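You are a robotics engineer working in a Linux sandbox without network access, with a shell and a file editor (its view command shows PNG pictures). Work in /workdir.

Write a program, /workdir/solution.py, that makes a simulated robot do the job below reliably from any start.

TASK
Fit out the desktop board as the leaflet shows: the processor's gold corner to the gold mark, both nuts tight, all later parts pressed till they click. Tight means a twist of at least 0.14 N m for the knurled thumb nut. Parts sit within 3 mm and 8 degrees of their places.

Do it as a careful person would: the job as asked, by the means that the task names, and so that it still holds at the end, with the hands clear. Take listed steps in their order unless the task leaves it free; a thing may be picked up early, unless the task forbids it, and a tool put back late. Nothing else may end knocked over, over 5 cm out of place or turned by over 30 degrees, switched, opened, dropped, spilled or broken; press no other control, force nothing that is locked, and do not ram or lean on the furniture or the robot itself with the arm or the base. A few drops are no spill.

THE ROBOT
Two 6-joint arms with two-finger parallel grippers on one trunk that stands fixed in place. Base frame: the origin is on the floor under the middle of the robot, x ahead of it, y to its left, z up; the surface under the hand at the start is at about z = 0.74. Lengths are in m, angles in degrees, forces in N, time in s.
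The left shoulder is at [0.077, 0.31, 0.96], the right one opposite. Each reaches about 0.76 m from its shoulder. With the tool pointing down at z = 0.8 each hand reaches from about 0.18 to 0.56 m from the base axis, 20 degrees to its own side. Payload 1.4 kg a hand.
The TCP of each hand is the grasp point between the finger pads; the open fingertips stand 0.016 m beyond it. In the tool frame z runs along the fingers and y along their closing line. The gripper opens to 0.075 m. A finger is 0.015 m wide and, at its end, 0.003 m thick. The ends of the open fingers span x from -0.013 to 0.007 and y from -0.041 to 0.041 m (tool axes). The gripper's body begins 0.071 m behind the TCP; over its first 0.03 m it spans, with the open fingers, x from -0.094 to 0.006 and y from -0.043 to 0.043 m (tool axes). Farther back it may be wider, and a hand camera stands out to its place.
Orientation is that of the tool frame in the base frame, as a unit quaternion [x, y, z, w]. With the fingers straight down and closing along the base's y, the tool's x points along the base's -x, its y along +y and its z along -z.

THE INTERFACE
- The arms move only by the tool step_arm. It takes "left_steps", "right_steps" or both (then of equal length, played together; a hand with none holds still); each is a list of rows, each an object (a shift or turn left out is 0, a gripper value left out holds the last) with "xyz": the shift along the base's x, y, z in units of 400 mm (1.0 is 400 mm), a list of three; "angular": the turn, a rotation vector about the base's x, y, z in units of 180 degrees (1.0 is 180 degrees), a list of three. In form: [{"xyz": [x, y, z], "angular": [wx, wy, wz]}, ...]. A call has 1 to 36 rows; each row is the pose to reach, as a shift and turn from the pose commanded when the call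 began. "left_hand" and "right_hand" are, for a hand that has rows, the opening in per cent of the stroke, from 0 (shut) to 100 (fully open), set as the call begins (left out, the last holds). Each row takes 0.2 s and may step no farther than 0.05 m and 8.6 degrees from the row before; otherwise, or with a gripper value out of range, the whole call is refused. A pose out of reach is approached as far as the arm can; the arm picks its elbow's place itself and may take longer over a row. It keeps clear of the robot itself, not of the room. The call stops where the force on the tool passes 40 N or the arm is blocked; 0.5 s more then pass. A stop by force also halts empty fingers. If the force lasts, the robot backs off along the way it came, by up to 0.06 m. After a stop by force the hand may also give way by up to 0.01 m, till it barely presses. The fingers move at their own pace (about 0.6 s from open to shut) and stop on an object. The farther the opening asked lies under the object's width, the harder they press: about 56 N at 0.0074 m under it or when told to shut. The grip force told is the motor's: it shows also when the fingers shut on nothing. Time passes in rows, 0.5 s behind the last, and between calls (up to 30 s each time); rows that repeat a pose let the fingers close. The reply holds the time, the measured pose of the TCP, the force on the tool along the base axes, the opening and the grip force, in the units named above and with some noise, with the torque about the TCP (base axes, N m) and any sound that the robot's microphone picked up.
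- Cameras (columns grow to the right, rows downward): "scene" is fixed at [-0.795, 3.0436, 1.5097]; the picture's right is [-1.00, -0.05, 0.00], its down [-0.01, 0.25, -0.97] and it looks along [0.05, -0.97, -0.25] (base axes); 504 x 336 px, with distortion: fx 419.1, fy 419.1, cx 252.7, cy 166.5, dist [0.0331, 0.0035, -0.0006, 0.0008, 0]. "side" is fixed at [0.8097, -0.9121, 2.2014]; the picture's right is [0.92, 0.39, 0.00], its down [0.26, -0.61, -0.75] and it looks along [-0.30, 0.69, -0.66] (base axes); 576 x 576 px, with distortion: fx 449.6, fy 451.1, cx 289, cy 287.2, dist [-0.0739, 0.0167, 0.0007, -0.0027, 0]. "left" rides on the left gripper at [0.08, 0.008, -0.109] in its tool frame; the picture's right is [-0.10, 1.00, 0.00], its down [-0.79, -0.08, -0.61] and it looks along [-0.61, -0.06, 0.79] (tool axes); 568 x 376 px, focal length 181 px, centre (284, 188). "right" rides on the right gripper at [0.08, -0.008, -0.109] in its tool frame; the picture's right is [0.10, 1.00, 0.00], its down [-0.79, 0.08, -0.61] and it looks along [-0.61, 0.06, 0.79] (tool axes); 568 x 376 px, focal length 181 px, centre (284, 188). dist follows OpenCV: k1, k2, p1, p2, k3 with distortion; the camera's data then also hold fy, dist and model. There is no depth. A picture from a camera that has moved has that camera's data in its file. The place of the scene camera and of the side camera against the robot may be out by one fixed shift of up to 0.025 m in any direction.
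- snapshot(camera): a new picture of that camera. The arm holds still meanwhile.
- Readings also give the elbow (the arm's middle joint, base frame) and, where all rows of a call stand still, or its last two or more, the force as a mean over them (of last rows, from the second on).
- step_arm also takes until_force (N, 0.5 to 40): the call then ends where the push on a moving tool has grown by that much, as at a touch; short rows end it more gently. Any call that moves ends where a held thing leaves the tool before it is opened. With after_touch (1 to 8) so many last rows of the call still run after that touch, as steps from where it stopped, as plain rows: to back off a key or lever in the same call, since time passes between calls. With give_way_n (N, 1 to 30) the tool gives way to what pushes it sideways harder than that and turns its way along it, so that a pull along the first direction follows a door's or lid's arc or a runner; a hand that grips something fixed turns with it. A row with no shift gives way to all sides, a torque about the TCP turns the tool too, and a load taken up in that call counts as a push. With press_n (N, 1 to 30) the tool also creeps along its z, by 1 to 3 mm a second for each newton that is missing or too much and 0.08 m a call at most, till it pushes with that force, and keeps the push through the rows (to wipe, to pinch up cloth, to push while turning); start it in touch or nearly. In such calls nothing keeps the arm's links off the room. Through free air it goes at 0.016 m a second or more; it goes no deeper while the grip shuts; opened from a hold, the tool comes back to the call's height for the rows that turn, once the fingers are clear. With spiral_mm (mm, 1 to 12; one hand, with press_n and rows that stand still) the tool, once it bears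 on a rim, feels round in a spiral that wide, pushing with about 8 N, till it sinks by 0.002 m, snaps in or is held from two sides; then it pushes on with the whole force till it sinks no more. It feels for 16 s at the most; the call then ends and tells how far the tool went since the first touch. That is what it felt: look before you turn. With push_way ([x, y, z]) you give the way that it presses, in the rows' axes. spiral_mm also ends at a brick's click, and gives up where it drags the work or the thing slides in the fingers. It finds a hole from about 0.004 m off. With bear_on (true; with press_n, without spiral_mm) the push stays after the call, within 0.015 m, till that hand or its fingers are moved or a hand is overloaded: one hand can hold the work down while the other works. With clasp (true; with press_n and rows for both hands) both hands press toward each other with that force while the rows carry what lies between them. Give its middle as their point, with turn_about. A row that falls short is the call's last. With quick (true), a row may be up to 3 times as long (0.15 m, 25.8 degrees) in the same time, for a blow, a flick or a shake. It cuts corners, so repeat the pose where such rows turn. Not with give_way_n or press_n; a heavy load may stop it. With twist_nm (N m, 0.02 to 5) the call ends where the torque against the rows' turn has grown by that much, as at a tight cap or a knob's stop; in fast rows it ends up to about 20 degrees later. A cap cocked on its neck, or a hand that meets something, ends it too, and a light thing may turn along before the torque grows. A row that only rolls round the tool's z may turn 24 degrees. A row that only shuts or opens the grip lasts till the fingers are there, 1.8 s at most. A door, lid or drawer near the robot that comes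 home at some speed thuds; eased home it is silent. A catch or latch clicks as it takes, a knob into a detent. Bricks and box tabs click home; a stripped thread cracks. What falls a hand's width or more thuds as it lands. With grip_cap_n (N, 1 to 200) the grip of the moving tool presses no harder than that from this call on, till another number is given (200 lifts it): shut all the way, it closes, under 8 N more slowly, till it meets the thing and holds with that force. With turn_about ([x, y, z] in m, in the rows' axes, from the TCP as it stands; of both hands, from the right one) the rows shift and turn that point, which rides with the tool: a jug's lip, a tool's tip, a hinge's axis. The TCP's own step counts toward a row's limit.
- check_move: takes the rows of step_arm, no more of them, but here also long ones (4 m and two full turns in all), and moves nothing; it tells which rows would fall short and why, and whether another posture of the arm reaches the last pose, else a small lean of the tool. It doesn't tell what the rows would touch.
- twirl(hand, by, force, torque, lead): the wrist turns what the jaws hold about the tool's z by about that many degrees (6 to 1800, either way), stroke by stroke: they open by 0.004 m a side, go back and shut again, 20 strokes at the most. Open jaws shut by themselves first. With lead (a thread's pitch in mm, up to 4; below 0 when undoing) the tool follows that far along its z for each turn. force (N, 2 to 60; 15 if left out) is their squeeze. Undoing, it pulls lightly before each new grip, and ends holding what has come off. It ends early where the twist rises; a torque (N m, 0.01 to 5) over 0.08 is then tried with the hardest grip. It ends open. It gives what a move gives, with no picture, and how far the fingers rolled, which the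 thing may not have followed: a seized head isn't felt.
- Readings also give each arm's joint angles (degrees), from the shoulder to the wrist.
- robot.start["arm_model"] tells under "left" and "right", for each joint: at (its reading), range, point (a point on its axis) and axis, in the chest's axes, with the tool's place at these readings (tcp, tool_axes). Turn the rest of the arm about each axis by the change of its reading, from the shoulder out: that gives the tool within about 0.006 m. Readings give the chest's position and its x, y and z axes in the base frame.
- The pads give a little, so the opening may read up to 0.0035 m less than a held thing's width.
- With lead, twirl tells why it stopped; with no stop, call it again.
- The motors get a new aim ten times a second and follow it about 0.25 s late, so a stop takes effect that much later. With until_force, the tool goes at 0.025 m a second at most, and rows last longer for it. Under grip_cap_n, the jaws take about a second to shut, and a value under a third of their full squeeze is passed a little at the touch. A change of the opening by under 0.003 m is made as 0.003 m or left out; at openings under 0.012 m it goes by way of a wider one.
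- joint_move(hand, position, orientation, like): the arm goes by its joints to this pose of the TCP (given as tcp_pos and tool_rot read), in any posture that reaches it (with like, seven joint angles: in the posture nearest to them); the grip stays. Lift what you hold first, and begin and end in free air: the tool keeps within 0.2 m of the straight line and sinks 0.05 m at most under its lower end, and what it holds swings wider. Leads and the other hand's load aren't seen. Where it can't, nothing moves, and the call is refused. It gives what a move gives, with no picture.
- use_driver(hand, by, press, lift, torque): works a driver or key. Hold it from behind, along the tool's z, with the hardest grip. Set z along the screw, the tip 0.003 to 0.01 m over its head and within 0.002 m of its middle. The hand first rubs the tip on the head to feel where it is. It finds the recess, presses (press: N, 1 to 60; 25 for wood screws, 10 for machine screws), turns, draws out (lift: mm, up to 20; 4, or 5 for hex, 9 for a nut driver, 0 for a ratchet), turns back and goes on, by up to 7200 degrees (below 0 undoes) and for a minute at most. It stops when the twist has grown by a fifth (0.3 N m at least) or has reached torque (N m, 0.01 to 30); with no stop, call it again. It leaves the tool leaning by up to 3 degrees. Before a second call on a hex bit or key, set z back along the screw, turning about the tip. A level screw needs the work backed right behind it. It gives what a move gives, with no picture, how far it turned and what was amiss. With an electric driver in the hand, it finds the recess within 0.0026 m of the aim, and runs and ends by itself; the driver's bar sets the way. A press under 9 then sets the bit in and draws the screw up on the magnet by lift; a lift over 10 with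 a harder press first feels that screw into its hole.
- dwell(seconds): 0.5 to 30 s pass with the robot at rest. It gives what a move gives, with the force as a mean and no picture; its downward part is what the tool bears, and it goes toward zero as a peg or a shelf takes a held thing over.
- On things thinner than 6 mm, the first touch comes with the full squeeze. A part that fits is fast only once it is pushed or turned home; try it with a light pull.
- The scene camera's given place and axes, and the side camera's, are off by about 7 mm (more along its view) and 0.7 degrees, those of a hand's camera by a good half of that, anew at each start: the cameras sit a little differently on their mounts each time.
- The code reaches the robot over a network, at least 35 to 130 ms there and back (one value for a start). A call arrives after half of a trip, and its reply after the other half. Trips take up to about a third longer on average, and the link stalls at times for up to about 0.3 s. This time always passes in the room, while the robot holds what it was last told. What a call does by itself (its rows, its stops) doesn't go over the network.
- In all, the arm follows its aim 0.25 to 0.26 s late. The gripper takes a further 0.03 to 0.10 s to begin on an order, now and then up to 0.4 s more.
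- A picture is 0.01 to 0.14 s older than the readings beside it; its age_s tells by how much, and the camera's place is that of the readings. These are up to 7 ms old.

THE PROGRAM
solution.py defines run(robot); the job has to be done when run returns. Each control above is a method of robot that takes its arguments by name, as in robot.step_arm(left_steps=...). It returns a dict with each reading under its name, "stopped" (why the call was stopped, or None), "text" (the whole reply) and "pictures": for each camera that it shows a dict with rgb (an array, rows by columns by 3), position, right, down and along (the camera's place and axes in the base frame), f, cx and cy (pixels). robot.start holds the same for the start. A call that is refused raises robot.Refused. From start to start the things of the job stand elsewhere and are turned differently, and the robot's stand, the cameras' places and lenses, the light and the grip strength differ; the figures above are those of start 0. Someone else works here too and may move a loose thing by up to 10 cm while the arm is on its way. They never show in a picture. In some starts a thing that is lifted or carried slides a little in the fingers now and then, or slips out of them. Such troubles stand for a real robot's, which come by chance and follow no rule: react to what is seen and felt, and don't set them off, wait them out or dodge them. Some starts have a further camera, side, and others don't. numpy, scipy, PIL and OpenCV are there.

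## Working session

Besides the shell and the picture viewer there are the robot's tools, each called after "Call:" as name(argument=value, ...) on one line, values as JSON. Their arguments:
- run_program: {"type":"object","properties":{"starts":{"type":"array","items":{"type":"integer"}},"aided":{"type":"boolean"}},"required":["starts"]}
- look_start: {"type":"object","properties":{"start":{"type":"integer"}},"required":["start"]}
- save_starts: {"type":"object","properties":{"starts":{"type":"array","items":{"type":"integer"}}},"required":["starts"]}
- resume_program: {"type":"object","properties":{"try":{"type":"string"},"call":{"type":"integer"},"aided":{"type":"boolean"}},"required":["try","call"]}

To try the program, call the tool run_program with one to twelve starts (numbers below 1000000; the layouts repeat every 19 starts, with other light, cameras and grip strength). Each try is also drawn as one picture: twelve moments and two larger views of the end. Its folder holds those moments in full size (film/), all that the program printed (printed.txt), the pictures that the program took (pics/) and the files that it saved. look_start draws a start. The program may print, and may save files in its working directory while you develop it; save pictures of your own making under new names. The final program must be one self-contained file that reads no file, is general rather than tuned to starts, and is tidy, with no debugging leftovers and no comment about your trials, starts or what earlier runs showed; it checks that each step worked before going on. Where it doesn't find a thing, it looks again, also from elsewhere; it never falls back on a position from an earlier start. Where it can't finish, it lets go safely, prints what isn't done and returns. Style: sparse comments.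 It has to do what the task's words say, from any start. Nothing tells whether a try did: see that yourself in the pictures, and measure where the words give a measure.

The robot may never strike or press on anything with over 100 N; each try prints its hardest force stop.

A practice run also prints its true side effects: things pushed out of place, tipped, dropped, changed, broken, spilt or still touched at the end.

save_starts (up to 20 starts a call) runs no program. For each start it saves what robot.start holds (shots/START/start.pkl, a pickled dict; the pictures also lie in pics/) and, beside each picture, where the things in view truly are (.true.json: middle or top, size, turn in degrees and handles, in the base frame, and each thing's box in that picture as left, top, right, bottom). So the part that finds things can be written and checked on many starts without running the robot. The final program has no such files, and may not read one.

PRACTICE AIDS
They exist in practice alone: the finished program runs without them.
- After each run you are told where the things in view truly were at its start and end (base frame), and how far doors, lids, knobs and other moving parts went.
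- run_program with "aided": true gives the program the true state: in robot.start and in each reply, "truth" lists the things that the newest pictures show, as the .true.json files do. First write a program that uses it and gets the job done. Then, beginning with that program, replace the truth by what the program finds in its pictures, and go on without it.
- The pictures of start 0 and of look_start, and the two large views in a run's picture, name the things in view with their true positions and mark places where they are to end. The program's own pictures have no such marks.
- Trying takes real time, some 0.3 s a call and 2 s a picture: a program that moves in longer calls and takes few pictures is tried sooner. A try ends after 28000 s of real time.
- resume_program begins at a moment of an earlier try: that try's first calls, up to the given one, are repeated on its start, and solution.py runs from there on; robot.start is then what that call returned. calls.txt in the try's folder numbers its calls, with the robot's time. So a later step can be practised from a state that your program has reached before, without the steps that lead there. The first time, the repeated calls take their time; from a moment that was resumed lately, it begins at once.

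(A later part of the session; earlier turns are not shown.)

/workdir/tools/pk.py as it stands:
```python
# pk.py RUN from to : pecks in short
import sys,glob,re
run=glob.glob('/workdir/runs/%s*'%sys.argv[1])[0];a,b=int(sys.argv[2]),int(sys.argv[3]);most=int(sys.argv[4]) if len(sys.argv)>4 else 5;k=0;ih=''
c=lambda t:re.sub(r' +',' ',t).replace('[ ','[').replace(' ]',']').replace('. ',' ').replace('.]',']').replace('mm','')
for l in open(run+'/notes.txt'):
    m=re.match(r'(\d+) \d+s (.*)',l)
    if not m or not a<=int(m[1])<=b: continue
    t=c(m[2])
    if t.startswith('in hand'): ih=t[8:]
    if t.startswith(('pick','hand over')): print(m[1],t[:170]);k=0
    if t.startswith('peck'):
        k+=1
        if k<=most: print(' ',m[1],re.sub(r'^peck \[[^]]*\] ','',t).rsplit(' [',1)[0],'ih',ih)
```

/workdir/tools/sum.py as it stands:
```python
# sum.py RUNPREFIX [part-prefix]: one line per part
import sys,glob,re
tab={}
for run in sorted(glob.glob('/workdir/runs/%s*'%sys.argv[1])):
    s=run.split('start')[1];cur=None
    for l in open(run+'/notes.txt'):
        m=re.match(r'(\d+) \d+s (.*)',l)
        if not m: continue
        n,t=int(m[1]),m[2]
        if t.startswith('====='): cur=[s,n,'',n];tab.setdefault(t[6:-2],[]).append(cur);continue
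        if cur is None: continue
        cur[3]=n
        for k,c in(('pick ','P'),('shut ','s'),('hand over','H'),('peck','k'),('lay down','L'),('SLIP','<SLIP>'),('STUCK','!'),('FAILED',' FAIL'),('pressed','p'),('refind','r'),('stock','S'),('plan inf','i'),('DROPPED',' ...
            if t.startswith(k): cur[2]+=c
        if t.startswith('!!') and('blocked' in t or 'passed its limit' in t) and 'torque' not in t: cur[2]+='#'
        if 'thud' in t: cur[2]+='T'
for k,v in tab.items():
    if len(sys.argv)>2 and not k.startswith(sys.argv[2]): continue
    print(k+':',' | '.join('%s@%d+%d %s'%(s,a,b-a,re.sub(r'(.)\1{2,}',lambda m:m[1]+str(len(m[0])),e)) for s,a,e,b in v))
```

Call:
run_program(starts=[57,58,59,60,64,65,66,67,69,70,71,73])

```text
start 57: the program ran to its end; ended at 3148 s after 1321 calls; force stops 0; side effects: none; picture: runs/039_start57/film.png
truly, at the start (base frame, m): desktop processor middle [0.407, -0.19, 0.756], turned -89.0 degrees; socket frame middle [0.417, -0.317, 0.757], turned -89.0 degrees; finned cooler middle [0.392, -0.056, 0.757], turned -97.0 degrees; knurled thumb nut middle [0.735, -0.017, 0.752], turned -45.0 degrees; knurled thumb nut middle [0.62, -0.183, 0.752], turned -167.0 degrees; cooler fan middle [0.595, -0.271, 0.747], turned 56.0 degrees; red memory stick middle [0.435, 0.401, 0.763], turned -91.0 degrees; red memory stick middle [0.435, 0.355, 0.763], turned -91.0 degrees; stick drive middle [0.488, -0.204, 0.755], turned -89.0 degrees; drive heat sink middle [0.493, -0.314, 0.758], turned -89.0 degrees; long heat sink middle [0.702, -0.185, 0.747], turned 73.0 degrees; long heat sink middle [0.376, 0.062, 0.747], turned 50.0 degrees; square heat sink middle [0.712, 0.308, 0.747], turned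 173.0 degrees; twin fan video card middle [0.647, 0.318, 0.781], turned -91.0 degrees; fast network card middle [0.44, 0.233, 0.75], turned -141.0 degrees; wireless module middle [0.422, 0.147, 0.747], turned 1.0 degrees
truly, at the end (base frame, m): desktop processor middle [0.514, 0.01, 0.76], turned -90.0 degrees; socket frame middle [0.514, 0.01, 0.758], turned -90.0 degrees; finned cooler middle [0.513, 0.01, 0.781], turned -90.0 degrees; knurled thumb nut middle [0.514, -0.048, 0.784], turned -14.0 degrees; knurled thumb nut middle [0.514, 0.068, 0.784], turned -84.0 degrees; cooler fan middle [0.513, 0.01, 0.801], turned -180.0 degrees; red memory stick middle [0.436, 0.4, 0.763], turned -91.0 degrees; red memory stick middle [0.435, 0.354, 0.763], turned -91.0 degrees; stick drive middle [0.576, 0.034, 0.764], turned -92.0 degrees; drive heat sink middle [0.437, -0.239, 0.75], turned -90.0 degrees; long heat sink middle [0.453, -0.023, 0.768], turned 89.0 degrees; long heat sink middle [0.453, 0.043, 0.768], turned -90.0 degrees; square heat sink middle [0.624, 0.063, 0.763], turned 90.0 degrees; clock cell middle [0.587, 0.236, 0.755], turned -91.0 degrees; twin fan video card middle [0.658, 0.318, 0.782], turned -91.0 degrees; fast network card middle [0.44, 0.233, 0.75], turned -141.0 degrees
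Trouble with the clock cell: the right arm met something on its way
Trouble with the clock cell: the clock cell could not be picked up
Trouble with the clock cell: the clock cell lies out of reach
Trouble with the stick drive: the stick drive lies out of reach
Trouble with the drive heat sink: the drive heat sink does not go into its place
proc:115 sock:31 cool:34 thum:226 thum:161 thum:15 fan:37 squa:78 long:54 long:50 CLOC:76 STIC:164 DRIV:210

start 58: the program ran to its end; ended at 3403 s after 1608 calls; force stops 0; side effects: none; picture: runs/039_start58/film.png
truly, at the start (base frame, m): desktop processor middle [0.404, -0.282, 0.756], turned -93.0 degrees; socket frame middle [0.404, -0.409, 0.757], turned -93.0 degrees; finned cooler middle [0.572, -0.335, 0.757], turned -87.0 degrees; knurled thumb nut middle [0.698, -0.263, 0.752], turned -160.0 degrees; knurled thumb nut middle [0.363, -0.155, 0.752], turned -63.0 degrees; cooler fan middle [0.742, -0.361, 0.747], turned 123.0 degrees; red memory stick middle [0.428, 0.293, 0.763], turned -93.0 degrees; red memory stick middle [0.425, 0.248, 0.763], turned -93.0 degrees; stick drive middle [0.483, -0.302, 0.755], turned -93.0 degrees; drive heat sink middle [0.48, -0.412, 0.758], turned -93.0 degrees; long heat sink middle [0.585, -0.241, 0.747], turned 30.0 degrees; long heat sink middle [0.362, -0.002, 0.747], turned -30.0 degrees; square heat sink middle [0.573, 0.325, 0.75], turned 84.0 degrees; twin fan video card middle [0.635, 0.201, 0.781], turned -93.0 degrees; fast network card middle [0.443, 0.335, 0.747], turned -175.0 degrees; wireless module middle [0.353, -0.077, 0.744], turned -29.0 degrees
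truly, at the end (base frame, m): desktop processor middle [0.357, -0.312, 0.747], turned -91.0 degrees; socket frame middle [0.514, -0.09, 0.758], turned -90.0 degrees; finned cooler middle [0.513, -0.091, 0.78], turned 90.0 degrees; knurled thumb nut middle [0.514, -0.148, 0.783], turned -14.0 degrees; cooler fan middle [0.513, -0.091, 0.801], turned -180.0 degrees; red memory stick middle [0.432, 0.283, 0.755], turned -93.0 degrees; red memory stick middle [0.427, 0.255, 0.757], turned -89.0 degrees; stick drive middle [0.576, -0.095, 0.758], turned -90.0 degrees; drive heat sink middle [0.576, -0.095, 0.766], turned 90.0 degrees; long heat sink middle [0.539, 0.23, 0.757], turned -85.0 degrees; long heat sink middle [0.453, -0.123, 0.768], turned -89.0 degrees; square heat sink middle [0.324, 0.165, 0.75], turned -93.0 degrees; twin fan video card middle [0.693, 0.22, 0.756], turned -39.0 degrees; fast network card middle [0.446, 0.337, 0.746], turned 178.0 degrees; wireless module middle [0.353, -0.077, 0.744], turned -29.0 degrees; security module middle [0.43, 0.127, 0.749], turned 154.0 degrees
Trouble with the clock cell: the clock cell could not be picked up
Trouble with the clock cell: the clock cell could not be picked up
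Trouble with the clock cell: the clock cell lies out of reach
Trouble with the memory stick: the memory stick lies out of reach
Trouble with the memory stick: the memory stick lies out of reach
Trouble with the memory stick: the memory stick lies out of reach
PROC:210 sock:33 cool:36 thum:132 thum:148 thum:24 fan:51 SQUA:210 LONG:210 long:52 CLOC:163 stic:55 driv:35 MEMO:168

start 59: the program ran to its end; ended at 3352 s after 1497 calls; force stops 1, the hardest at 40 N; side effects: none; picture: runs/039_start59/film.png
truly, at the start (base frame, m): desktop processor middle [0.405, -0.244, 0.756], turned -87.0 degrees; socket frame middle [0.419, -0.37, 0.757], turned -87.0 degrees; finned cooler middle [0.639, -0.194, 0.757], turned 88.0 degrees; knurled thumb nut middle [0.666, 0.084, 0.752], turned 16.0 degrees; knurled thumb nut middle [0.603, -0.347, 0.752], turned 35.0 degrees; cooler fan middle [0.778, -0.393, 0.747], turned -141.0 degrees; red memory stick middle [0.397, 0.346, 0.763], turned -89.0 degrees; red memory stick middle [0.398, 0.3, 0.763], turned -89.0 degrees; stick drive middle [0.486, -0.256, 0.755], turned -87.0 degrees; drive heat sink middle [0.495, -0.365, 0.758], turned -87.0 degrees; long heat sink middle [0.637, -0.406, 0.747], turned 20.0 degrees; long heat sink middle [0.282, 0.268, 0.747], turned 92.0 degrees; square heat sink middle [0.609, 0.147, 0.75], turned -164.0 degrees; twin fan video card middle [0.611, 0.271, 0.781], turned -89.0 degrees; fast network card middle [0.47, 0.263, 0.753], turned -13.0 degrees; wireless module middle [0.321, 0.066, 0.744], turned -88.0 degrees
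truly, at the end (base frame, m): desktop processor middle [0.464, -0.04, 0.76], turned -90.0 degrees; socket frame middle [0.464, -0.04, 0.758], turned -90.0 degrees; finned cooler middle [0.464, -0.04, 0.781], turned 90.0 degrees; knurled thumb nut middle [0.464, 0.018, 0.784], turned -94.0 degrees; knurled thumb nut middle [0.464, -0.098, 0.784], turned -164.0 degrees; cooler fan middle [0.464, -0.04, 0.801], turned -90.0 degrees; red memory stick middle [0.47, 0.081, 0.773], turned -90.0 degrees; red memory stick middle [0.474, 0.048, 0.766], turned 75.0 degrees; stick drive middle [0.526, -0.045, 0.758], turned -90.0 degrees; drive heat sink middle [0.526, -0.045, 0.766], turned -90.0 degrees; long heat sink middle [0.403, -0.073, 0.768], turned -90.0 degrees; long heat sink middle [0.403, -0.007, 0.768], turned -90.0 degrees; square heat sink middle [0.574, 0.013, 0.763], turned -180.0 degrees; clock cell middle [0.53, 0.025, 0.765], turned -89.0 degrees; twin fan video card middle [0.611, 0.271, 0.781], turned -89.0 degrees; fast network card middle [0.471, 0.263, 0.753], turned -13.0 degrees
Trouble with the thumb nut: there is no way to get the thumb nut to its place
Trouble with the clock cell: the right arm met something on its way
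The left hand cannot let go: the right arm met something on its way
The left hand cannot let go: the right arm met something on its way
Trouble with the clock cell: the right arm met something on its way
The left hand cannot let go: the right arm met something on its way
The left hand cannot let go: the right arm met something on its way
Trouble with the memory stick: the memory stick was not found
Trouble with the buzzer: the right arm met something on its way
Trouble with the start button: there is no way to get the start button to its place
proc:37 sock:36 cool:51 thum:113 thum:153 thum:15 fan:50 squa:55 long:55 long:71 cloc:74 stic:44 driv:94 MEMO:210 memo:32 SECU:210 buzz:57 star:70

start 60: the program ran to its end; ended at 3323 s after 1582 calls; force stops 0; side effects: none; picture: runs/039_start60/film.png
truly, at the start (base frame, m): desktop processor middle [0.337, -0.31, 0.756], turned -89.0 degrees; socket frame middle [0.346, -0.437, 0.757], turned -89.0 degrees; finned cooler middle [0.541, -0.313, 0.757], turned -93.0 degrees; knurled thumb nut middle [0.713, -0.474, 0.752], turned -158.0 degrees; knurled thumb nut middle [0.613, -0.233, 0.752], turned 138.0 degrees; cooler fan middle [0.683, -0.307, 0.747], turned -86.0 degrees; red memory stick middle [0.386, 0.301, 0.763], turned -91.0 degrees; red memory stick middle [0.385, 0.255, 0.763], turned -91.0 degrees; stick drive middle [0.417, -0.325, 0.755], turned -89.0 degrees; drive heat sink middle [0.422, -0.435, 0.758], turned -89.0 degrees; long heat sink middle [0.519, -0.443, 0.747], turned 168.0 degrees; long heat sink middle [0.336, -0.034, 0.747], turned 72.0 degrees; square heat sink middle [0.651, 0.3, 0.747], turned 95.0 degrees; twin fan video card middle [0.597, 0.219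, 0.781], turned -91.0 degrees; fast network card middle [0.326, 0.056, 0.745], turned -162.0 degrees; wireless module middle [0.462, 0.12, 0.749], turned -34.0 degrees
truly, at the end (base frame, m): desktop processor middle [0.464, -0.09, 0.76], turned -90.0 degrees; socket frame middle [0.464, -0.09, 0.758], turned -90.0 degrees; finned cooler middle [0.463, -0.09, 0.781], turned -90.0 degrees; knurled thumb nut middle [0.464, -0.032, 0.784], turned -77.0 degrees; cooler fan middle [0.463, -0.09, 0.802], turned 0.0 degrees; red memory stick middle [0.47, 0.031, 0.773], turned -90.0 degrees; red memory stick middle [0.47, 0.011, 0.773], turned -90.0 degrees; drive heat sink middle [0.526, -0.095, 0.766], turned -90.0 degrees; long heat sink middle [0.403, -0.057, 0.768], turned 90.0 degrees; long heat sink middle [0.457, -0.239, 0.752], turned -89.0 degrees; square heat sink middle [0.574, -0.037, 0.763], turned -180.0 degrees; clock cell middle [0.538, 0.137, 0.755], turned -95.0 degrees; twin fan video card middle [0.558, 0.222, 0.757], turned -92.0 degrees; fast network card middle [0.329, 0.054, 0.745], turned -162.0 degrees; wireless module middle [0.462, 0.121, 0.749], turned -34.0 degrees; security module middle [0.616, -0.009, 0.768], turned 90.0 degrees
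Trouble with the thumb nut: the thumb nut was not found
Trouble with the thumb nut: the left arm met something on its way
Trouble with the thumb nut: the left arm met something on its way
Trouble with the clock cell: the clock cell could not be picked up
Trouble with the clock cell: the clock cell lies out of reach
Trouble with the clock cell: the clock cell lies out of reach
Trouble with the buzzer: the buzzer lies out of reach
Trouble with the buzzer: the buzzer lies out of reach
Trouble with the buzzer: the buzzer was not found
proc:33 sock:66 cool:30 thum:111 THUM:160 fan:35 squa:175 long:120 LONG:210 CLOC:84 stic:48 driv:33 memo:61 memo:40 secu:36 BUZZ:198 star:75

start 64: the program ran to its end; ended at 2968 s after 1545 calls; force stops 1, the hardest at 40 N; side effects: none; picture: runs/039_start64/film.png
truly, at the start (base frame, m): desktop processor middle [0.346, -0.358, 0.756], turned -92.0 degrees; socket frame middle [0.349, -0.485, 0.757], turned -92.0 degrees; finned cooler middle [0.516, -0.372, 0.757], turned -85.0 degrees; knurled thumb nut middle [0.292, -0.268, 0.752], turned 49.0 degrees; knurled thumb nut middle [0.558, -0.483, 0.752], turned -72.0 degrees; cooler fan middle [0.721, -0.412, 0.747], turned 39.0 degrees; red memory stick middle [0.383, 0.248, 0.763], turned -88.0 degrees; red memory stick middle [0.385, 0.202, 0.763], turned -88.0 degrees; stick drive middle [0.426, -0.377, 0.755], turned -92.0 degrees; drive heat sink middle [0.424, -0.487, 0.758], turned -92.0 degrees; long heat sink middle [0.591, -0.363, 0.747], turned 108.0 degrees; long heat sink middle [0.33, -0.019, 0.747], turned 40.0 degrees; square heat sink middle [0.518, 0.276, 0.752], turned 29.0 degrees; twin fan video card middle [0.598, 0.175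, 0.781], turned -88.0 degrees; fast network card middle [0.448, 0.165, 0.75], turned 8.0 degrees; wireless module middle [0.32, -0.132, 0.744], turned 144.0 degrees
truly, at the end (base frame, m): desktop processor middle [0.464, -0.14, 0.76], turned -90.0 degrees; socket frame middle [0.464, -0.14, 0.758], turned -90.0 degrees; finned cooler middle [0.464, -0.139, 0.781], turned -90.0 degrees; knurled thumb nut middle [0.464, -0.082, 0.784], turned -13.0 degrees; knurled thumb nut middle [0.464, -0.198, 0.784], turned -54.0 degrees; cooler fan middle [0.334, -0.415, 0.752], turned -1.0 degrees; red memory stick middle [0.47, -0.019, 0.773], turned -90.0 degrees; red memory stick middle [0.47, -0.039, 0.773], turned -90.0 degrees; stick drive middle [0.526, -0.145, 0.758], turned -90.0 degrees; drive heat sink middle [0.433, -0.292, 0.745], turned 3.0 degrees; long heat sink middle [0.403, -0.173, 0.768], turned 90.0 degrees; long heat sink middle [0.403, -0.107, 0.768], turned -90.0 degrees; square heat sink middle [0.574, -0.087, 0.763], turned 90.0 degrees; clock cell middle [0.543, 0.091, 0.755], turned -88.0 degrees; twin fan video card middle [0.599, 0.175, 0.781], turned -88.0 degrees; fast network card middle [0.449, 0.165, 0.75], turned 8.0 degrees
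Trouble with the clock cell: the clock cell could not be picked up
Trouble with the clock cell: the left arm met something on its way
Trouble with the clock cell: the left arm met something on its way
proc:34 sock:33 cool:35 thum:102 thum:108 thum:15 FAN:210 squa:63 long:162 long:208 CLOC:88 stic:47 DRIV:210 memo:130 memo:26

start 65: the program did not end by itself; ended at 126 s after 49 calls; force stops 0; side effects: desktop processor is still touched; picture: runs/039_start65/film.png
truly, at the start (base frame, m): desktop processor middle [0.324, -0.253, 0.756], turned -84.0 degrees; socket frame middle [0.345, -0.379, 0.757], turned -84.0 degrees; finned cooler middle [0.536, -0.275, 0.757], turned -92.0 degrees; cooler fan middle [0.623, -0.277, 0.747], turned 28.0 degrees; red memory stick middle [0.388, 0.341, 0.763], turned -90.0 degrees; red memory stick middle [0.388, 0.295, 0.763], turned -90.0 degrees; stick drive middle [0.406, -0.26, 0.755], turned -84.0 degrees; drive heat sink middle [0.42, -0.37, 0.758], turned -84.0 degrees; long heat sink middle [0.566, -0.425, 0.747], turned 40.0 degrees; long heat sink middle [0.326, 0.063, 0.747], turned -1.0 degrees; square heat sink middle [0.556, 0.361, 0.752], turned 0.0 degrees; twin fan video card middle [0.6, 0.262, 0.781], turned -90.0 degrees; fast network card middle [0.4, 0.151, 0.748], turned 60.0 degrees; wireless module middle [0.421, 0.391, 0.744], turned -159.0 degrees; start key module middle [0.352, -0.172, 0.747], turned -34.0 degrees; board buzzer middle [0.308, -0.024, 0.746], turned -121.0 degrees
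truly, at the end (base frame, m): desktop processor middle [0.46, -0.042, 0.778], turned -90.0 degrees; socket frame middle [0.345, -0.379, 0.757], turned -84.0 degrees; finned cooler middle [0.536, -0.275, 0.757], turned -92.0 degrees; knurled thumb nut middle [0.686, -0.193, 0.752], turned 50.0 degrees; knurled thumb nut middle [0.69, -0.238, 0.752], turned -10.0 degrees; cooler fan middle [0.623, -0.277, 0.747], turned 28.0 degrees; red memory stick middle [0.388, 0.341, 0.763], turned -90.0 degrees; red memory stick middle [0.388, 0.295, 0.763], turned -90.0 degrees; stick drive middle [0.406, -0.26, 0.755], turned -84.0 degrees; drive heat sink middle [0.42, -0.37, 0.758], turned -84.0 degrees; long heat sink middle [0.566, -0.425, 0.747], turned 40.0 degrees; long heat sink middle [0.326, 0.063, 0.747], turned -1.0 degrees; square heat sink middle [0.556, 0.361, 0.752], turned 0.0 degrees; twin fan video card middle [0.6, 0.262, 0.781], turned -90.0 degrees; fast network card middle [0.4, 0.151, 0.748], turned 60.0 degrees; wireless module middle [0.421, 0.391, 0.744], turned -159.0 degrees

start 66: the program ran to its end; ended at 3413 s after 1523 calls; force stops 0; side effects: none; picture: runs/039_start66/film.png
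truly, at the start (base frame, m): desktop processor middle [0.345, -0.293, 0.756], turned -90.0 degrees; socket frame middle [0.352, -0.42, 0.757], turned -90.0 degrees; finned cooler middle [0.556, -0.312, 0.757], turned -99.0 degrees; knurled thumb nut middle [0.647, -0.42, 0.752], turned -10.0 degrees; knurled thumb nut middle [0.31, -0.12, 0.752], turned -12.0 degrees; cooler fan middle [0.787, -0.34, 0.747], turned 28.0 degrees; red memory stick middle [0.406, 0.287, 0.763], turned -90.0 degrees; red memory stick middle [0.406, 0.241, 0.763], turned -90.0 degrees; stick drive middle [0.425, -0.309, 0.755], turned -90.0 degrees; drive heat sink middle [0.428, -0.419, 0.758], turned -90.0 degrees; long heat sink middle [0.683, -0.311, 0.747], turned 107.0 degrees; long heat sink middle [0.631, 0.1, 0.751], turned 41.0 degrees; square heat sink middle [0.559, 0.171, 0.752], turned -173.0 degrees; twin fan video card middle [0.619, 0.21, 0.781], turned -90.0 degrees; fast network card middle [0.429, 0.11, 0.749], turned 124.0 degrees; wireless module middle [0.357, -0.021, 0.744], turned 34.0 degrees
truly, at the end (base frame, m): desktop processor middle [0.464, -0.09, 0.76], turned -90.0 degrees; socket frame middle [0.464, -0.09, 0.758], turned -90.0 degrees; finned cooler middle [0.464, -0.09, 0.781], turned -90.0 degrees; knurled thumb nut middle [0.464, -0.148, 0.784], turned -135.0 degrees; knurled thumb nut middle [0.464, -0.032, 0.784], turned 107.0 degrees; cooler fan middle [0.464, -0.09, 0.801], turned 90.0 degrees; red memory stick middle [0.47, 0.031, 0.773], turned -90.0 degrees; red memory stick middle [0.47, 0.011, 0.773], turned -90.0 degrees; stick drive middle [0.526, -0.095, 0.758], turned -90.0 degrees; drive heat sink middle [0.526, -0.095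, 0.766], turned -90.0 degrees; long heat sink middle [0.403, -0.057, 0.768], turned 90.0 degrees; long heat sink middle [0.403, -0.123, 0.768], turned 91.0 degrees; square heat sink middle [0.574, -0.037, 0.763], turned -90.0 degrees; clock cell middle [0.53, -0.026, 0.765], turned 90.0 degrees; twin fan video card middle [0.62, 0.209, 0.781], turned -90.0 degrees; fast network card middle [0.429, 0.109, 0.749], turned 123.0 degrees
Trouble with the thumb nut: the thumb nut was not found
Trouble with the clock cell: there is no way to get the clock cell to its place
Trouble with the buzzer: the right arm met something on its way
proc:30 sock:34 cool:32 thum:102 thum:239 thum:15 fan:64 squa:33 long:95 long:99 CLOC:210 stic:41 driv:64 memo:35 memo:27 secu:144 buzz:114 star:46 wire:58

start 67: the program did not end by itself; ended at 464 s after 199 calls; force stops 0; side effects: desktop nut0 is still touched; picture: runs/039_start67/film.png
truly, at the start (base frame, m): desktop processor middle [0.326, -0.299, 0.756], turned -85.0 degrees; socket frame middle [0.343, -0.425, 0.757], turned -85.0 degrees; finned cooler middle [0.52, -0.364, 0.757], turned -90.0 degrees; knurled thumb nut middle [0.298, -0.117, 0.752], turned 42.0 degrees; knurled thumb nut middle [0.786, -0.314, 0.752], turned -78.0 degrees; cooler fan middle [0.619, -0.386, 0.747], turned 134.0 degrees; red memory stick middle [0.388, 0.291, 0.763], turned -90.0 degrees; red memory stick middle [0.388, 0.245, 0.763], turned -90.0 degrees; stick drive middle [0.407, -0.308, 0.755], turned -85.0 degrees; drive heat sink middle [0.419, -0.418, 0.758], turned -85.0 degrees; long heat sink middle [0.561, -0.483, 0.747], turned 77.0 degrees; long heat sink middle [0.349, -0.073, 0.747], turned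 -71.0 degrees; square heat sink middle [0.686, 0.27, 0.747], turned 61.0 degrees; twin fan video card middle [0.601, 0.211, 0.781], turned -90.0 degrees; fast network card middle [0.625, 0.092, 0.745], turned -152.0 degrees; wireless module middle [0.317, -0.005, 0.744], turned 101.0 degrees
truly, at the end (base frame, m): desktop processor middle [0.464, -0.09, 0.76], turned -90.0 degrees; socket frame middle [0.464, -0.09, 0.758], turned -90.0 degrees; finned cooler middle [0.464, -0.09, 0.781], turned -90.0 degrees; knurled thumb nut middle [0.464, -0.034, 0.819], turned -157.0 degrees; knurled thumb nut middle [0.786, -0.314, 0.752], turned -78.0 degrees; cooler fan middle [0.619, -0.386, 0.747], turned 134.0 degrees; red memory stick middle [0.388, 0.291, 0.763], turned -90.0 degrees; red memory stick middle [0.388, 0.245, 0.763], turned -90.0 degrees; stick drive middle [0.407, -0.308, 0.755], turned -85.0 degrees; drive heat sink middle [0.419, -0.418, 0.758], turned -85.0 degrees; long heat sink middle [0.561, -0.483, 0.747], turned 77.0 degrees; long heat sink middle [0.349, -0.073, 0.747], turned -71.0 degrees; square heat sink middle [0.686, 0.27, 0.747], turned 61.0 degrees; twin fan video card middle [0.601, 0.211, 0.781], turned -90.0 degrees; fast network card middle [0.625, 0.092, 0.745], turned -152.0 degrees; wireless module middle [0.317, -0.005, 0.744], turned 101.0 degrees

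start 69: the program ran to its end; ended at 2827 s after 1175 calls; force stops 0; side effects: desktop cell on the floor; picture: runs/039_start69/film.png
truly, at the start (base frame, m): desktop processor middle [0.345, -0.243, 0.756], turned -90.0 degrees; socket frame middle [0.352, -0.37, 0.757], turned -90.0 degrees; finned cooler middle [0.553, -0.256, 0.757], turned 89.0 degrees; knurled thumb nut middle [0.651, 0.094, 0.752], turned -99.0 degrees; knurled thumb nut middle [0.342, -0.125, 0.752], turned 31.0 degrees; cooler fan middle [0.534, -0.41, 0.747], turned -166.0 degrees; red memory stick middle [0.388, 0.341, 0.763], turned -90.0 degrees; red memory stick middle [0.388, 0.295, 0.763], turned -90.0 degrees; stick drive middle [0.425, -0.259, 0.755], turned -90.0 degrees; drive heat sink middle [0.428, -0.369, 0.758], turned -90.0 degrees; long heat sink middle [0.633, -0.248, 0.747], turned 44.0 degrees; long heat sink middle [0.286, 0.083, 0.747], turned -85.0 degrees; square heat sink middle [0.501, 0.342, 0.752], turned 41.0 degrees; clock cell middle [0.542, 0.179, 0.755], turned -90.0 degrees; twin fan video card middle [0.6, 0.262, 0.781], turned -90.0 degrees; fast network card middle [0.439, 0.132, 0.751], turned 107.0 degrees
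truly, at the end (base frame, m): desktop processor middle [0.464, -0.04, 0.76], turned -90.0 degrees; socket frame middle [0.464, -0.04, 0.758], turned -90.0 degrees; finned cooler middle [0.463, -0.039, 0.781], turned 90.0 degrees; knurled thumb nut middle [0.464, 0.018, 0.784], turned 149.0 degrees; knurled thumb nut middle [0.464, -0.098, 0.784], turned -44.0 degrees; cooler fan middle [0.463, -0.039, 0.801], turned -90.0 degrees; red memory stick middle [0.398, 0.303, 0.743], turned -25.0 degrees; red memory stick middle [0.369, 0.246, 0.759], turned -91.0 degrees; stick drive middle [0.526, -0.045, 0.758], turned -90.0 degrees; drive heat sink middle [0.428, -0.369, 0.758], turned -90.0 degrees; long heat sink middle [0.48, 0.16, 0.776], turned -87.0 degrees; long heat sink middle [0.408, -0.007, 0.766], turned -90.0 degrees; square heat sink middle [0.574, 0.013, 0.763], turned 0.0 degrees; twin fan video card middle [0.579, 0.183, 0.797], turned -91.0 degrees; fast network card middle [0.44, 0.056, 0.769], turned -73.0 degrees; wireless module middle [0.698, 0.249, 0.744], turned 90.0 degrees
Trouble with the long heat sink: the long heat sink was not found
proc:38 sock:38 cool:33 thum:114 thum:107 thum:15 fan:35 squa:65 LONG:210 LONG:210 CLOC:210 stic:42

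start 70: the program ran to its end; ended at 3366 s after 1428 calls; force stops 1, the hardest at 40 N; side effects: desktop cards tipped; desktop memory0 on the floor; desktop cell on the floor; desktop graphics on the floor; desktop cards on the floor; desktop cards is still touched; picture: runs/039_start70/film.png
truly, at the start (base frame, m): desktop processor middle [0.371, -0.316, 0.756], turned -89.0 degrees; socket frame middle [0.38, -0.443, 0.757], turned -89.0 degrees; finned cooler middle [0.56, -0.34, 0.757], turned -68.0 degrees; knurled thumb nut middle [0.4, -0.154, 0.752], turned -123.0 degrees; knurled thumb nut middle [0.693, -0.289, 0.752], turned 83.0 degrees; cooler fan middle [0.719, -0.366, 0.747], turned 2.0 degrees; red memory stick middle [0.438, 0.291, 0.763], turned -90.0 degrees; red memory stick middle [0.438, 0.245, 0.763], turned -90.0 degrees; stick drive middle [0.451, -0.331, 0.755], turned -89.0 degrees; drive heat sink middle [0.456, -0.44, 0.758], turned -89.0 degrees; long heat sink middle [0.666, -0.479, 0.747], turned 81.0 degrees; long heat sink middle [0.601, 0.085, 0.747], turned 4.0 degrees; square heat sink middle [0.561, 0.327, 0.751], turned 11.0 degrees; clock cell middle [0.592, 0.129, 0.755], turned -90.0 degrees; twin fan video card middle [0.65, 0.212, 0.781], turned -90.0 degrees; fast network card middle [0.437, 0.082, 0.747], turned 178.0 degrees
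truly, at the end (base frame, m): desktop processor middle [0.514, -0.09, 0.76], turned -90.0 degrees; socket frame middle [0.514, -0.09, 0.758], turned -90.0 degrees; finned cooler middle [0.513, -0.09, 0.781], turned -90.0 degrees; knurled thumb nut middle [0.514, -0.148, 0.784], turned 90.0 degrees; knurled thumb nut middle [0.514, -0.032, 0.784], turned 98.0 degrees; cooler fan middle [0.513, -0.09, 0.801], turned 90.0 degrees; red memory stick middle [0.236, -0.33, 0.003], turned -141.0 degrees; red memory stick middle [0.52, 0.011, 0.773], turned -90.0 degrees; stick drive middle [0.326, -0.295, 0.746], turned 156.0 degrees; drive heat sink middle [0.576, -0.095, 0.766], turned -90.0 degrees; long heat sink middle [0.453, -0.057, 0.768], turned 90.0 degrees; long heat sink middle [0.453, -0.123, 0.768], turned -90.0 degrees; square heat sink middle [0.624, -0.037, 0.763], turned -89.0 degrees; twin fan video card middle [0.267, 0.25, 0.008], turned 30.0 degrees; fast network card middle [0.441, 0.084, 0.745], turned -175.0 degrees; wireless module middle [0.533, 0.069, 0.747], turned -134.0 degrees
Trouble with the clock cell: the left arm met something on its way
Trouble with the clock cell: the clock cell could not be picked up
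proc:31 sock:28 cool:38 thum:261 thum:104 thum:15 fan:58 squa:152 long:52 long:58 CLOC:150 STIC:210 driv:35 memo:161

start 71: the program ran to its end; ended at 3258 s after 1513 calls; force stops 2, the hardest at 42 N; side effects: none; picture: runs/039_start71/film.png
truly, at the start (base frame, m): desktop processor middle [0.348, -0.312, 0.756], turned -92.0 degrees; socket frame middle [0.352, -0.439, 0.757], turned -92.0 degrees; finned cooler middle [0.52, -0.351, 0.757], turned -91.0 degrees; knurled thumb nut middle [0.647, -0.234, 0.752], turned 174.0 degrees; knurled thumb nut middle [0.653, -0.169, 0.752], turned -148.0 degrees; cooler fan middle [0.621, -0.468, 0.747], turned 29.0 degrees; red memory stick middle [0.41, 0.3, 0.763], turned -89.0 degrees; red memory stick middle [0.411, 0.254, 0.763], turned -89.0 degrees; stick drive middle [0.428, -0.33, 0.755], turned -92.0 degrees; drive heat sink middle [0.428, -0.44, 0.758], turned -92.0 degrees; long heat sink middle [0.769, -0.34, 0.747], turned 132.0 degrees; long heat sink middle [0.52, 0.338, 0.75], turned 45.0 degrees; square heat sink middle [0.649, 0.072, 0.75], turned 29.0 degrees; clock cell middle [0.566, 0.14, 0.755], turned -89.0 degrees; twin fan video card middle [0.623, 0.223, 0.781], turned -89.0 degrees; fast network card middle [0.398, 0.12, 0.751], turned -163.0 degrees
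truly, at the end (base frame, m): desktop processor middle [0.464, -0.09, 0.76], turned -90.0 degrees; socket frame middle [0.464, -0.09, 0.758], turned -90.0 degrees; finned cooler middle [0.463, -0.089, 0.781], turned -90.0 degrees; knurled thumb nut middle [0.647, -0.234, 0.752], turned 174.0 degrees; knurled thumb nut middle [0.464, -0.032, 0.783], turned 136.0 degrees; cooler fan middle [0.463, -0.089, 0.802], turned 180.0 degrees; red memory stick middle [0.47, 0.031, 0.773], turned -90.0 degrees; red memory stick middle [0.47, 0.011, 0.773], turned -90.0 degrees; stick drive middle [0.526, -0.095, 0.758], turned -90.0 degrees; drive heat sink middle [0.526, -0.095, 0.766], turned -90.0 degrees; long heat sink middle [0.403, -0.057, 0.767], turned 90.0 degrees; long heat sink middle [0.52, 0.338, 0.75], turned 45.0 degrees; square heat sink middle [0.574, -0.037, 0.763], turned 90.0 degrees; clock cell middle [0.53, -0.025, 0.765], turned -91.0 degrees; twin fan video card middle [0.624, 0.223, 0.781], turned -89.0 degrees; fast network card middle [0.559, -0.158, 0.783], turned -90.0 degrees
Trouble with the thumb nut: the right arm met something on its way
Trouble with the thumb nut: the right arm met something on its way
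Trouble with the thumb nut: the right arm met something on its way
Trouble with the long heat sink: the long heat sink was not found
Trouble with the buzzer: there is no way to get the buzzer to its place
proc:44 sock:34 cool:46 thum:88 THUM:21 fan:33 squa:67 LONG:210 LONG:210 cloc:41 stic:45 driv:50 memo:41 memo:49 secu:72 BUZZ:210 star:48 wire:44 netw:83

start 73: the program ran to its end; ended at 2986 s after 1493 calls; force stops 0; side effects: none; picture: runs/039_start73/film.png
truly, at the start (base frame, m): desktop processor middle [0.366, -0.218, 0.756], turned -89.0 degrees; socket frame middle [0.374, -0.345, 0.757], turned -89.0 degrees; finned cooler middle [0.638, -0.205, 0.757], turned -114.0 degrees; knurled thumb nut middle [0.461, -0.12, 0.752], turned 130.0 degrees; knurled thumb nut middle [0.705, -0.079, 0.752], turned -44.0 degrees; cooler fan middle [0.723, -0.344, 0.747], turned -117.0 degrees; red memory stick middle [0.419, 0.378, 0.763], turned -86.0 degrees; red memory stick middle [0.422, 0.332, 0.763], turned -86.0 degrees; stick drive middle [0.446, -0.233, 0.755], turned -89.0 degrees; drive heat sink middle [0.45, -0.343, 0.758], turned -89.0 degrees; long heat sink middle [0.534, -0.304, 0.747], turned 1.0 degrees; long heat sink middle [0.406, 0.274, 0.752], turned 87.0 degrees; square heat sink middle [0.574, 0.389, 0.752], turned 36.0 degrees; twin fan video card middle [0.636, 0.312, 0.781], turned -86.0 degrees; fast network card middle [0.364, 0.163, 0.747], turned 97.0 degrees; wireless module middle [0.441, 0.227, 0.751], turned -19.0 degrees
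truly, at the end (base frame, m): desktop processor middle [0.514, 0.01, 0.76], turned -90.0 degrees; socket frame middle [0.514, 0.01, 0.758], turned -90.0 degrees; finned cooler middle [0.514, 0.011, 0.781], turned -91.0 degrees; knurled thumb nut middle [0.514, -0.048, 0.784], turned -103.0 degrees; knurled thumb nut middle [0.514, 0.068, 0.784], turned 5.0 degrees; cooler fan middle [0.514, 0.011, 0.802], turned -1.0 degrees; red memory stick middle [0.52, 0.131, 0.773], turned -90.0 degrees; red memory stick middle [0.52, 0.111, 0.773], turned -90.0 degrees; stick drive middle [0.505, -0.161, 0.742], turned -91.0 degrees; drive heat sink middle [0.576, 0.005, 0.766], turned 90.0 degrees; long heat sink middle [0.453, 0.043, 0.768], turned 90.0 degrees; long heat sink middle [0.453, -0.023, 0.768], turned -90.0 degrees; square heat sink middle [0.624, 0.063, 0.763], turned 90.0 degrees; clock cell middle [0.58, 0.075, 0.765], turned -90.0 degrees; twin fan video card middle [0.636, 0.312, 0.781], turned -87.0 degrees; fast network card middle [0.364, 0.163, 0.747], turned 96.0 degrees
Trouble with the processor: the processor does not go into its place
proc:198 sock:39 cool:101 thum:105 thum:111 thum:15 fan:58 squa:47 long:39 long:87 CLOC:210 STIC:210 driv:158 memo:29 memo:37
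```

```bash
cd /workdir
python3 tools/sum.py 039 | cut -c1-420; tail -3 runs/039_start65/printed.txt; tail -2 runs/039_start67/notes.txt | cut -c1-200; grep -h "saved" runs/039_start66/notes.txt | tail -1; du -sh runs/039* | head -3
```

```text
processor: 57@62+115 PskPsHsHsk | 58@62+216 Psk15 FAILL | 59@62+37 Psk | 60@58+33 Psk | 64@59+34 Psk | 65@39+9 Ps | 66@39+30 Psk | 67@62+34 Psk | 69@44+38 Psk | 70@67+31 Psk | 71@70+44 Psk | 73@41+198 Psk9!LPsHk
socket frame: 57@177+31 Psk | 58@278+33 Psk | 59@99+36 Psk | 60@91+66 Psk4 | 64@93+33 Psk | 66@69+34 Psk | 67@96+35 Psk | 69@82+38 Psk | 70@98+28 Psk | 71@114+34 Psk | 73@239+39 Psk
cooler: 57@208+34 Psk | 58@311+36 Psk | 59@135+51 Ps#<SLIP>rPsk | 60@157+30 Psk | 64@126+35 Psk | 66@103+32 Psk | 67@131+57 Ps<SLIP>rPPsk | 69@120+33 Psk | 70@126+38 Psk | 71@148+46 Ps<SLIP>rPsk | 73@278+101 Psk6
thumb nut: 57@242+226 iririir4SPsk | 57@468+161 riPsLPsk | 57@629+15  | 58@347+132 Psk | 58@479+148 rPsk3 | 58@627+24  | 59@186+113 Psk | 59@299+153 PsH3!LPsk | 59@452+15  | 60@187+111 Psk | 60@298+160 r5SSr6!Pr9!! FAIL | 64@161+102 Psk | 64@263+108 Psk | 64@371+15  | 66@135+102 Psk | 66@237+239 r12!rrS3Psk | 66@476+15  | 67@188+10 Ps | 69@153+114 Psk | 69@267+107 Psk | 69@374+15  | 70@164+261 r6PiPiPiPsr3Psk | 70@42
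fan: 57@644+37 Psk | 58@651+51 iPsk | 59@467+50 iPsk | 60@458+35 Psk | 64@386+217 Psknknknknknknkn FAILL | 66@491+64 iPsk | 69@389+35 Psk | 70@544+58 PPsk | 71@303+33 Psk | 73@610+58 Psknp
square heat sink: 57@681+78 iPsLPsk#n#p | 58@702+216 Psk10##nk FAILL | 59@517+55 Psk#np | 60@493+175 PsHsHs#8k#3n#3p#3pPsk | 64@603+63 Pskk | 66@555+33 Psk | 69@424+65 Psk#np | 70@602+152 PsHsk4 | 71@336+67 PPsk#np | 73@668+47 Psk##np
long heat sink: 57@759+54 PsHsk | 57@813+50 PsHsk# | 58@918+216 PsHsk11 FAILL | 58@1134+52 PsHsk | 59@572+55 PsHskn | 59@627+71 Ps<SLIP>rPsHHsk | 60@668+120 PPsk4 | 60@788+217 PsHsk15 FAILL | 64@666+162 PsHsk8 | 64@828+208 PsHskk#k4#nk#np | 66@588+95 r3SPsHsk# | 66@683+99 iPPiPsLPsHskk | 69@489+216 PsHskknr5S3PsHs FAILL | 69@705+210 S7!S4 FAIL | 70@754+52 PsHsk | 70@806+58 PsHHsk | 71@403+210 iririPsLPPskn##p##pPskn#
clock cell: 57@863+76 !P5!r4i! FAIL | 58@1186+163 P3sPsPs!r4PPsPrPP!rPr3i! FAIL | 59@698+74 Ps!6k | 60@1005+84 P5!rriPi!i! FAIL | 64@1036+88 P5!r7!! FAIL | 66@782+210 P3sHsH!LPsk#n#3p#3pPsk#n FAIL | 69@915+217 Psk9 FAILLT | 70@864+150 P3sT<SLIP>r5!TrPsP4s! FAIL | 71@823+41 PPsk | 73@841+210 Psk#n#3p#3pPskn#3p#3pP FAIL
stick drive: 57@939+164 Psk#3pPsPsk#3pi! FAIL | 58@1349+55 Pskkp | 59@772+44 Pskp | 60@1089+48 Pskp | 64@1124+47 Pskp | 66@992+41 Pskp | 69@1132+43 Pskp | 70@1014+216 dr6SSPsk4 FAILL | 71@864+45 Pskp | 73@1051+216 Psk13 FAILL
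drive heat sink: 57@1103+218 Psk4!LPsk#kk FAILL | 58@1404+35 Psk | 59@816+94 Psk4#nk | 60@1137+33 Psk | 64@1171+216 Psk11 FAILL | 66@1033+64 Psknp | 70@1230+35 Psk | 71@909+50 Pskk | 73@1267+158 Psknk5
memory stick: 58@1439+169 dr5S6i!i!i! FAIL | 59@910+210 Pskn<SLIP>rrS4!rrS4 FAIL | 59@1120+32 Psk | 60@1170+61 Psknp | 60@1231+40 Psk | 64@1387+130 Pskn##p##pPskkn | 64@1517+28 Ps | 66@1097+35 Psk# | 66@1132+27 Ps | 70@1265+163 drPsHsk#n#3p#3pPsk | 71@959+41 Psk | 71@1000+49 Pskk | 73@1425+29 Ps | 73@1454+39 Ps
security module: 59@1152+216 PsHsHsHskHsHsk##nk3 FAILL | 60@1271+36 Psk | 66@1159+144 PsHskk#nk3#n#p | 71@1049+72 PsHsHsHs
buzzer: 59@1368+57 P!PsHsk | 60@1307+198 i!iriPiPiPi!iPr4S3rS3r! FAIL | 66@1303+114 r8P!PsHHsk | 71@1121+215 PsHHsH!LPsHsk8 FAILL
start button: 59@1425+72 PsPs!LPsHsk | 60@1505+77 PsHsHsHsk | 66@1417+46 PsHsk | 71@1336+48 PsHsk
wireless module: 66@1463+60 PsHs | 71@1384+44 PsHs
network card: 71@1428+85 rPsPsHsk
198 456s in hand 0.82/0.83/1.0 [ 0.2  0.1 -0.5  0.2  0.5  0. ]
198 456s next [2.7]mm 2.7mm False
1523 3413s saved state cpu 404 rss 813
189M	runs/039_start57
227M	runs/039_start58
222M	runs/039_start59
```

```bash
cd /workdir && for a in "58 62 278" "73 41 239" "58 702 918" "58 918 1134" "60 788 1005" "64 1171 1387" "73 1051 1267" "64 386 603"; do set -- $a; echo "== $a"; python3 tools/pk.py 039_start$1 $2 $3 4 | cut -c1-150; done
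```

```text
== 58 62 278
65 pick processor right at[404 -285 769] z[0.01 0.26 -0.97] y[1 -0.05 -0] 40.0 56.0 11.0
  87 1.7 [0.3 0.6 2.5 0.6 -0.2 0.9] ih 0.77/0.72/1.0 [0.9 0.4 -0.1 0.2 2 -1.6]
  101 1.8 [-0.2 1 2.2 0 -0.1 -0.1] ih 0.74/0.76/1.0 [0.4 0.5 0.1 -0.2 1.4 -0.7]
  118 1.7 [0.5 0.3 2.2 1.1 -0.2 1.1] ih 0.74/0.69/1.0 [0.8 0.6 0.2 0 2.2 -1.6]
  128 1.4 [-0.2 0.7 2.2 -0.4 -0.4 -0] ih 0.77/0.70/1.0 [0.9 0.4 0 0.2 2 -1.5]
== 73 41 239
43 pick processor left at[365 -210 769] z[0 -0.64 -0.77] y[1 0.01 -0.01] 40.0 56.0 11.1
  72 4.3 [1.4 1 5.5 -0.8 -0.1 1.5] ih 0.84/0.85/0.9 [-0.4 0.2 -3.2 0.5 -1.1 -0.9]
  86 3.7 [-0.3 -1.5 5.2 -0.5 0.2 0.4] ih 0.88/0.88/0.9 [-0.2 0.1 -3.6 0.6 -0.3 -0.3]
  102 4.2 [2.6 0.5 5.7 -0.2 -0.7 0.1] ih 0.84/0.84/0.9 [-1 -0.1 -2.5 0.5 -0.8 -0.4]
  115 3.4 [-0.9 -1.1 4.4 0 -0.9 -0.2] ih 0.78/0.82/0.9 [-1.7 0.2 -1.7 0.1 -0.6 -0.3]
193 pick processor left at[558 288 761] z[0.22 -0 -0.97] y[-0.01 1 -0.01] 40.0 56.0 11.7
208 hand over left at[372 -81 885] z[-0.12 -0.98 -0.18] y[0.14 -0.2 0.97] at[373 -105 888] z[-0.2 0.93 -0.3] y[0.98 0.17 -0.11] 40.0 18.0 [12.4]
  234 -0.1 [0.2 -0 -0.7 -1.2 0.1 0.2] ih 0.94/0.88/0.7 [-0.4 0.5 0.7 -0 0.2 -0.7]
== 58 702 918
705 pick square heat sink left at[572 304 765] z[0.08 0.66 -0.75] y[-0.99 0.11 -0.01] 36.0 52.0 14.3
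  739 0.2 [3.1 -1.1 -0.8 0.2 0.5 -1.5] ih 0.43/0.80/0.6 [-1.9 -0.3 3.3 0.6 -0.1 1]
  752 -0.0 [3.3 -1.1 -0.8 0.4 -0.2 -1.7] ih 0.48/0.82/0.6 [-1.8 -0.4 3.2 0.8 -0.3 1.2]
  768 2.2 [3.3 -1.2 -0.9 0.3 0.1 -0.8] ih 0.49/0.82/0.6 [-1.5 -0.2 3.5 0.2 0.4 0.6]
  786 0.7 [2.8 -0.7 -0.8 0.6 -0.4 -1.7] ih 0.46/0.80/0.6 [-1.7 -0.3 3.2 0.7 -0.3 1.6]
== 58 918 1134
921 pick long heat sink right at[582 -244 761] z[0.28 0.15 -0.95] y[-0.49 0.87 -0.01] 24.0 35.2 12.7
942 hand over right at[412 88 885] z[-0.21 0.98 -0.06] y[-0.07 -0.07 -1] at[410 107 895] z[-0.09 -0.41 -0.91] y[0.99 -0.09 -0.06] 56.0 24.0 [10.5]
  973 3.2 [-0.5 0.3 3 -0.2 -1.3 0.3] ih 0.40/0.60/0.9 [-2.7 0.6 5.3 -0.1 -2.5 -0.1]
  985 5.5 [1 -0.9 5 0.1 -0.8 -0.3] ih 0.41/0.63/0.9 [-2.3 0.7 5 -0.1 -1.1 0.1]
  998 5.4 [1.1 -0.8 5.4 0.1 -0.4 0.5] ih 0.40/0.59/0.9 [-2.1 0.7 4.4 -0.1 -1.2 -0.1]
  1014 2.8 [-0.7 0.4 2.6 -0.6 -1 0.4] ih 0.29/0.57/0.9 [-2.7 0.6 5.1 0.2 -2.1 -0.4]
== 60 788 1005
791 pick long heat sink left at[334 -31 761] z[0.27 -0.12 -0.96] y[0.31 0.95 -0.03] 56.0 72.0 16.1
803 hand over left at[466 36 871] z[0.1 -0.74 -0.67] y[0.96 -0.12 0.27] at[463 16 869] z[0.24 0.84 -0.49] y[-0.17 0.53 0.83] 14.0 22.0 [5.3]
  835 9.1 [3.1 1 7.8 -0.2 -0.7 0.1] ih 0.61/0.90/1.0 [0.3 0.2 -0.7 -0.4 -0 0.1]
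  845 9.0 [2.3 0.6 7.6 -0.1 -0.8 -0.2] ih 0.60/0.90/1.0 [0.3 0.1 -0.7 -0.3 0.1 0.2]
  855 9.1 [2.9 0.9 7.8 -0.3 -0.5 0.3] ih 0.60/0.90/1.0 [0.4 0.1 -0.8 -0.2 0.2 0.3]
  865 6.3 [0.2 1.3 4.4 0.3 -0.2 -0.1] ih 0.56/0.89/1.0 [-0.2 0 -0.1 -0.1 -0.2 0.2]
== 64 1171 1387
1174 pick drive heat sink right at[425 -490 767] z[-0 0 -1] y[1 -0.01 -0] 22.0 38.0 13.1
  1207 4.7 [1.2 1.1 4.3 1.7 -0.1 0.3] ih 0.42/0.44/1.0 [-0.3 -0.2 1.6 0.2 0.9 0.2]
  1218 5.1 [0 -1.2 6.4 -2.9 -0.4 0.6] ih 0.42/0.48/1.0 [-0.6 -0.2 0.1 0.1 -2 -0.2]
  1235 3.5 [2 0.5 4 1 -0.1 0] ih 0.40/0.45/1.0 [-0.7 -0.3 2.4 -0 0.6 0.9]
  1246 4.9 [-1 0.7 5.7 1.1 -0.4 -1.1] ih 0.41/0.51/1.0 [-0.1 -0.2 1.1 -0 0.4 1.5]
== 73 1051 1267
1054 pick stick drive right at[445 -238 767] z[-0.01 0.5 -0.86] y[1 0.01 -0.01] 22.0 38.0 9.3
  1079 3.7 [1.2 -0.7 7 -0.4 -0.9 -0] ih 0.90/0.82/0.9 [-0.5 -0.1 0.5 -0.1 0.8 -0.1]
  1090 3.8 [1.3 0.4 7.5 -0.6 -0.7 -0.1] ih 0.96/0.83/0.9 [-0.3 -0.1 0.2 -0.1 0.5 -0.1]
  1108 3.9 [2.7 0.5 7.7 -0.7 -0.7 -0.1] ih 0.96/0.81/0.9 [-0.3 -0.1 0.1 -0.1 0.5 -0.1]
  1118 3.8 [1.5 0.9 7.7 -0.6 -0.7 -0.2] ih 0.93/0.82/0.9 [-0.3 -0 0.1 -0.2 0.4 -0.1]
== 64 386 603
389 pick fan right at[699 -384 759] z[0.48 -0.6 -0.65] y[0.78 0.63 -0] 58.0 74.0 13.9
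  423 1.3 [0.9 0.9 0.4 3.1 0.2 0.6] ih 0.65/0.47/1.0! [-6.6 -0.8 2.8 -0.6 -4.4 -0.3]
  445 -0.0 [-0.1 0.9 0.3 3.9 0.2 0.3] ih 0.63/0.46/1.0 [-0.8 -0.3 -0.8 0.2 -2 -0.3]
  478 1.1 [0.3 0 2.5 -0.1 -0.2 0.4] ih 0.77/0.54/1.0 [3.8 0.2 -1.6 0.3 3.7 -0.1]
  500 0.5 [0 0.6 0.8 3.6 -0.1 -0.1] ih 0.67/0.45/1.0 [-0.4 0.1 -1.3 0.4 -1.9 -0]
```

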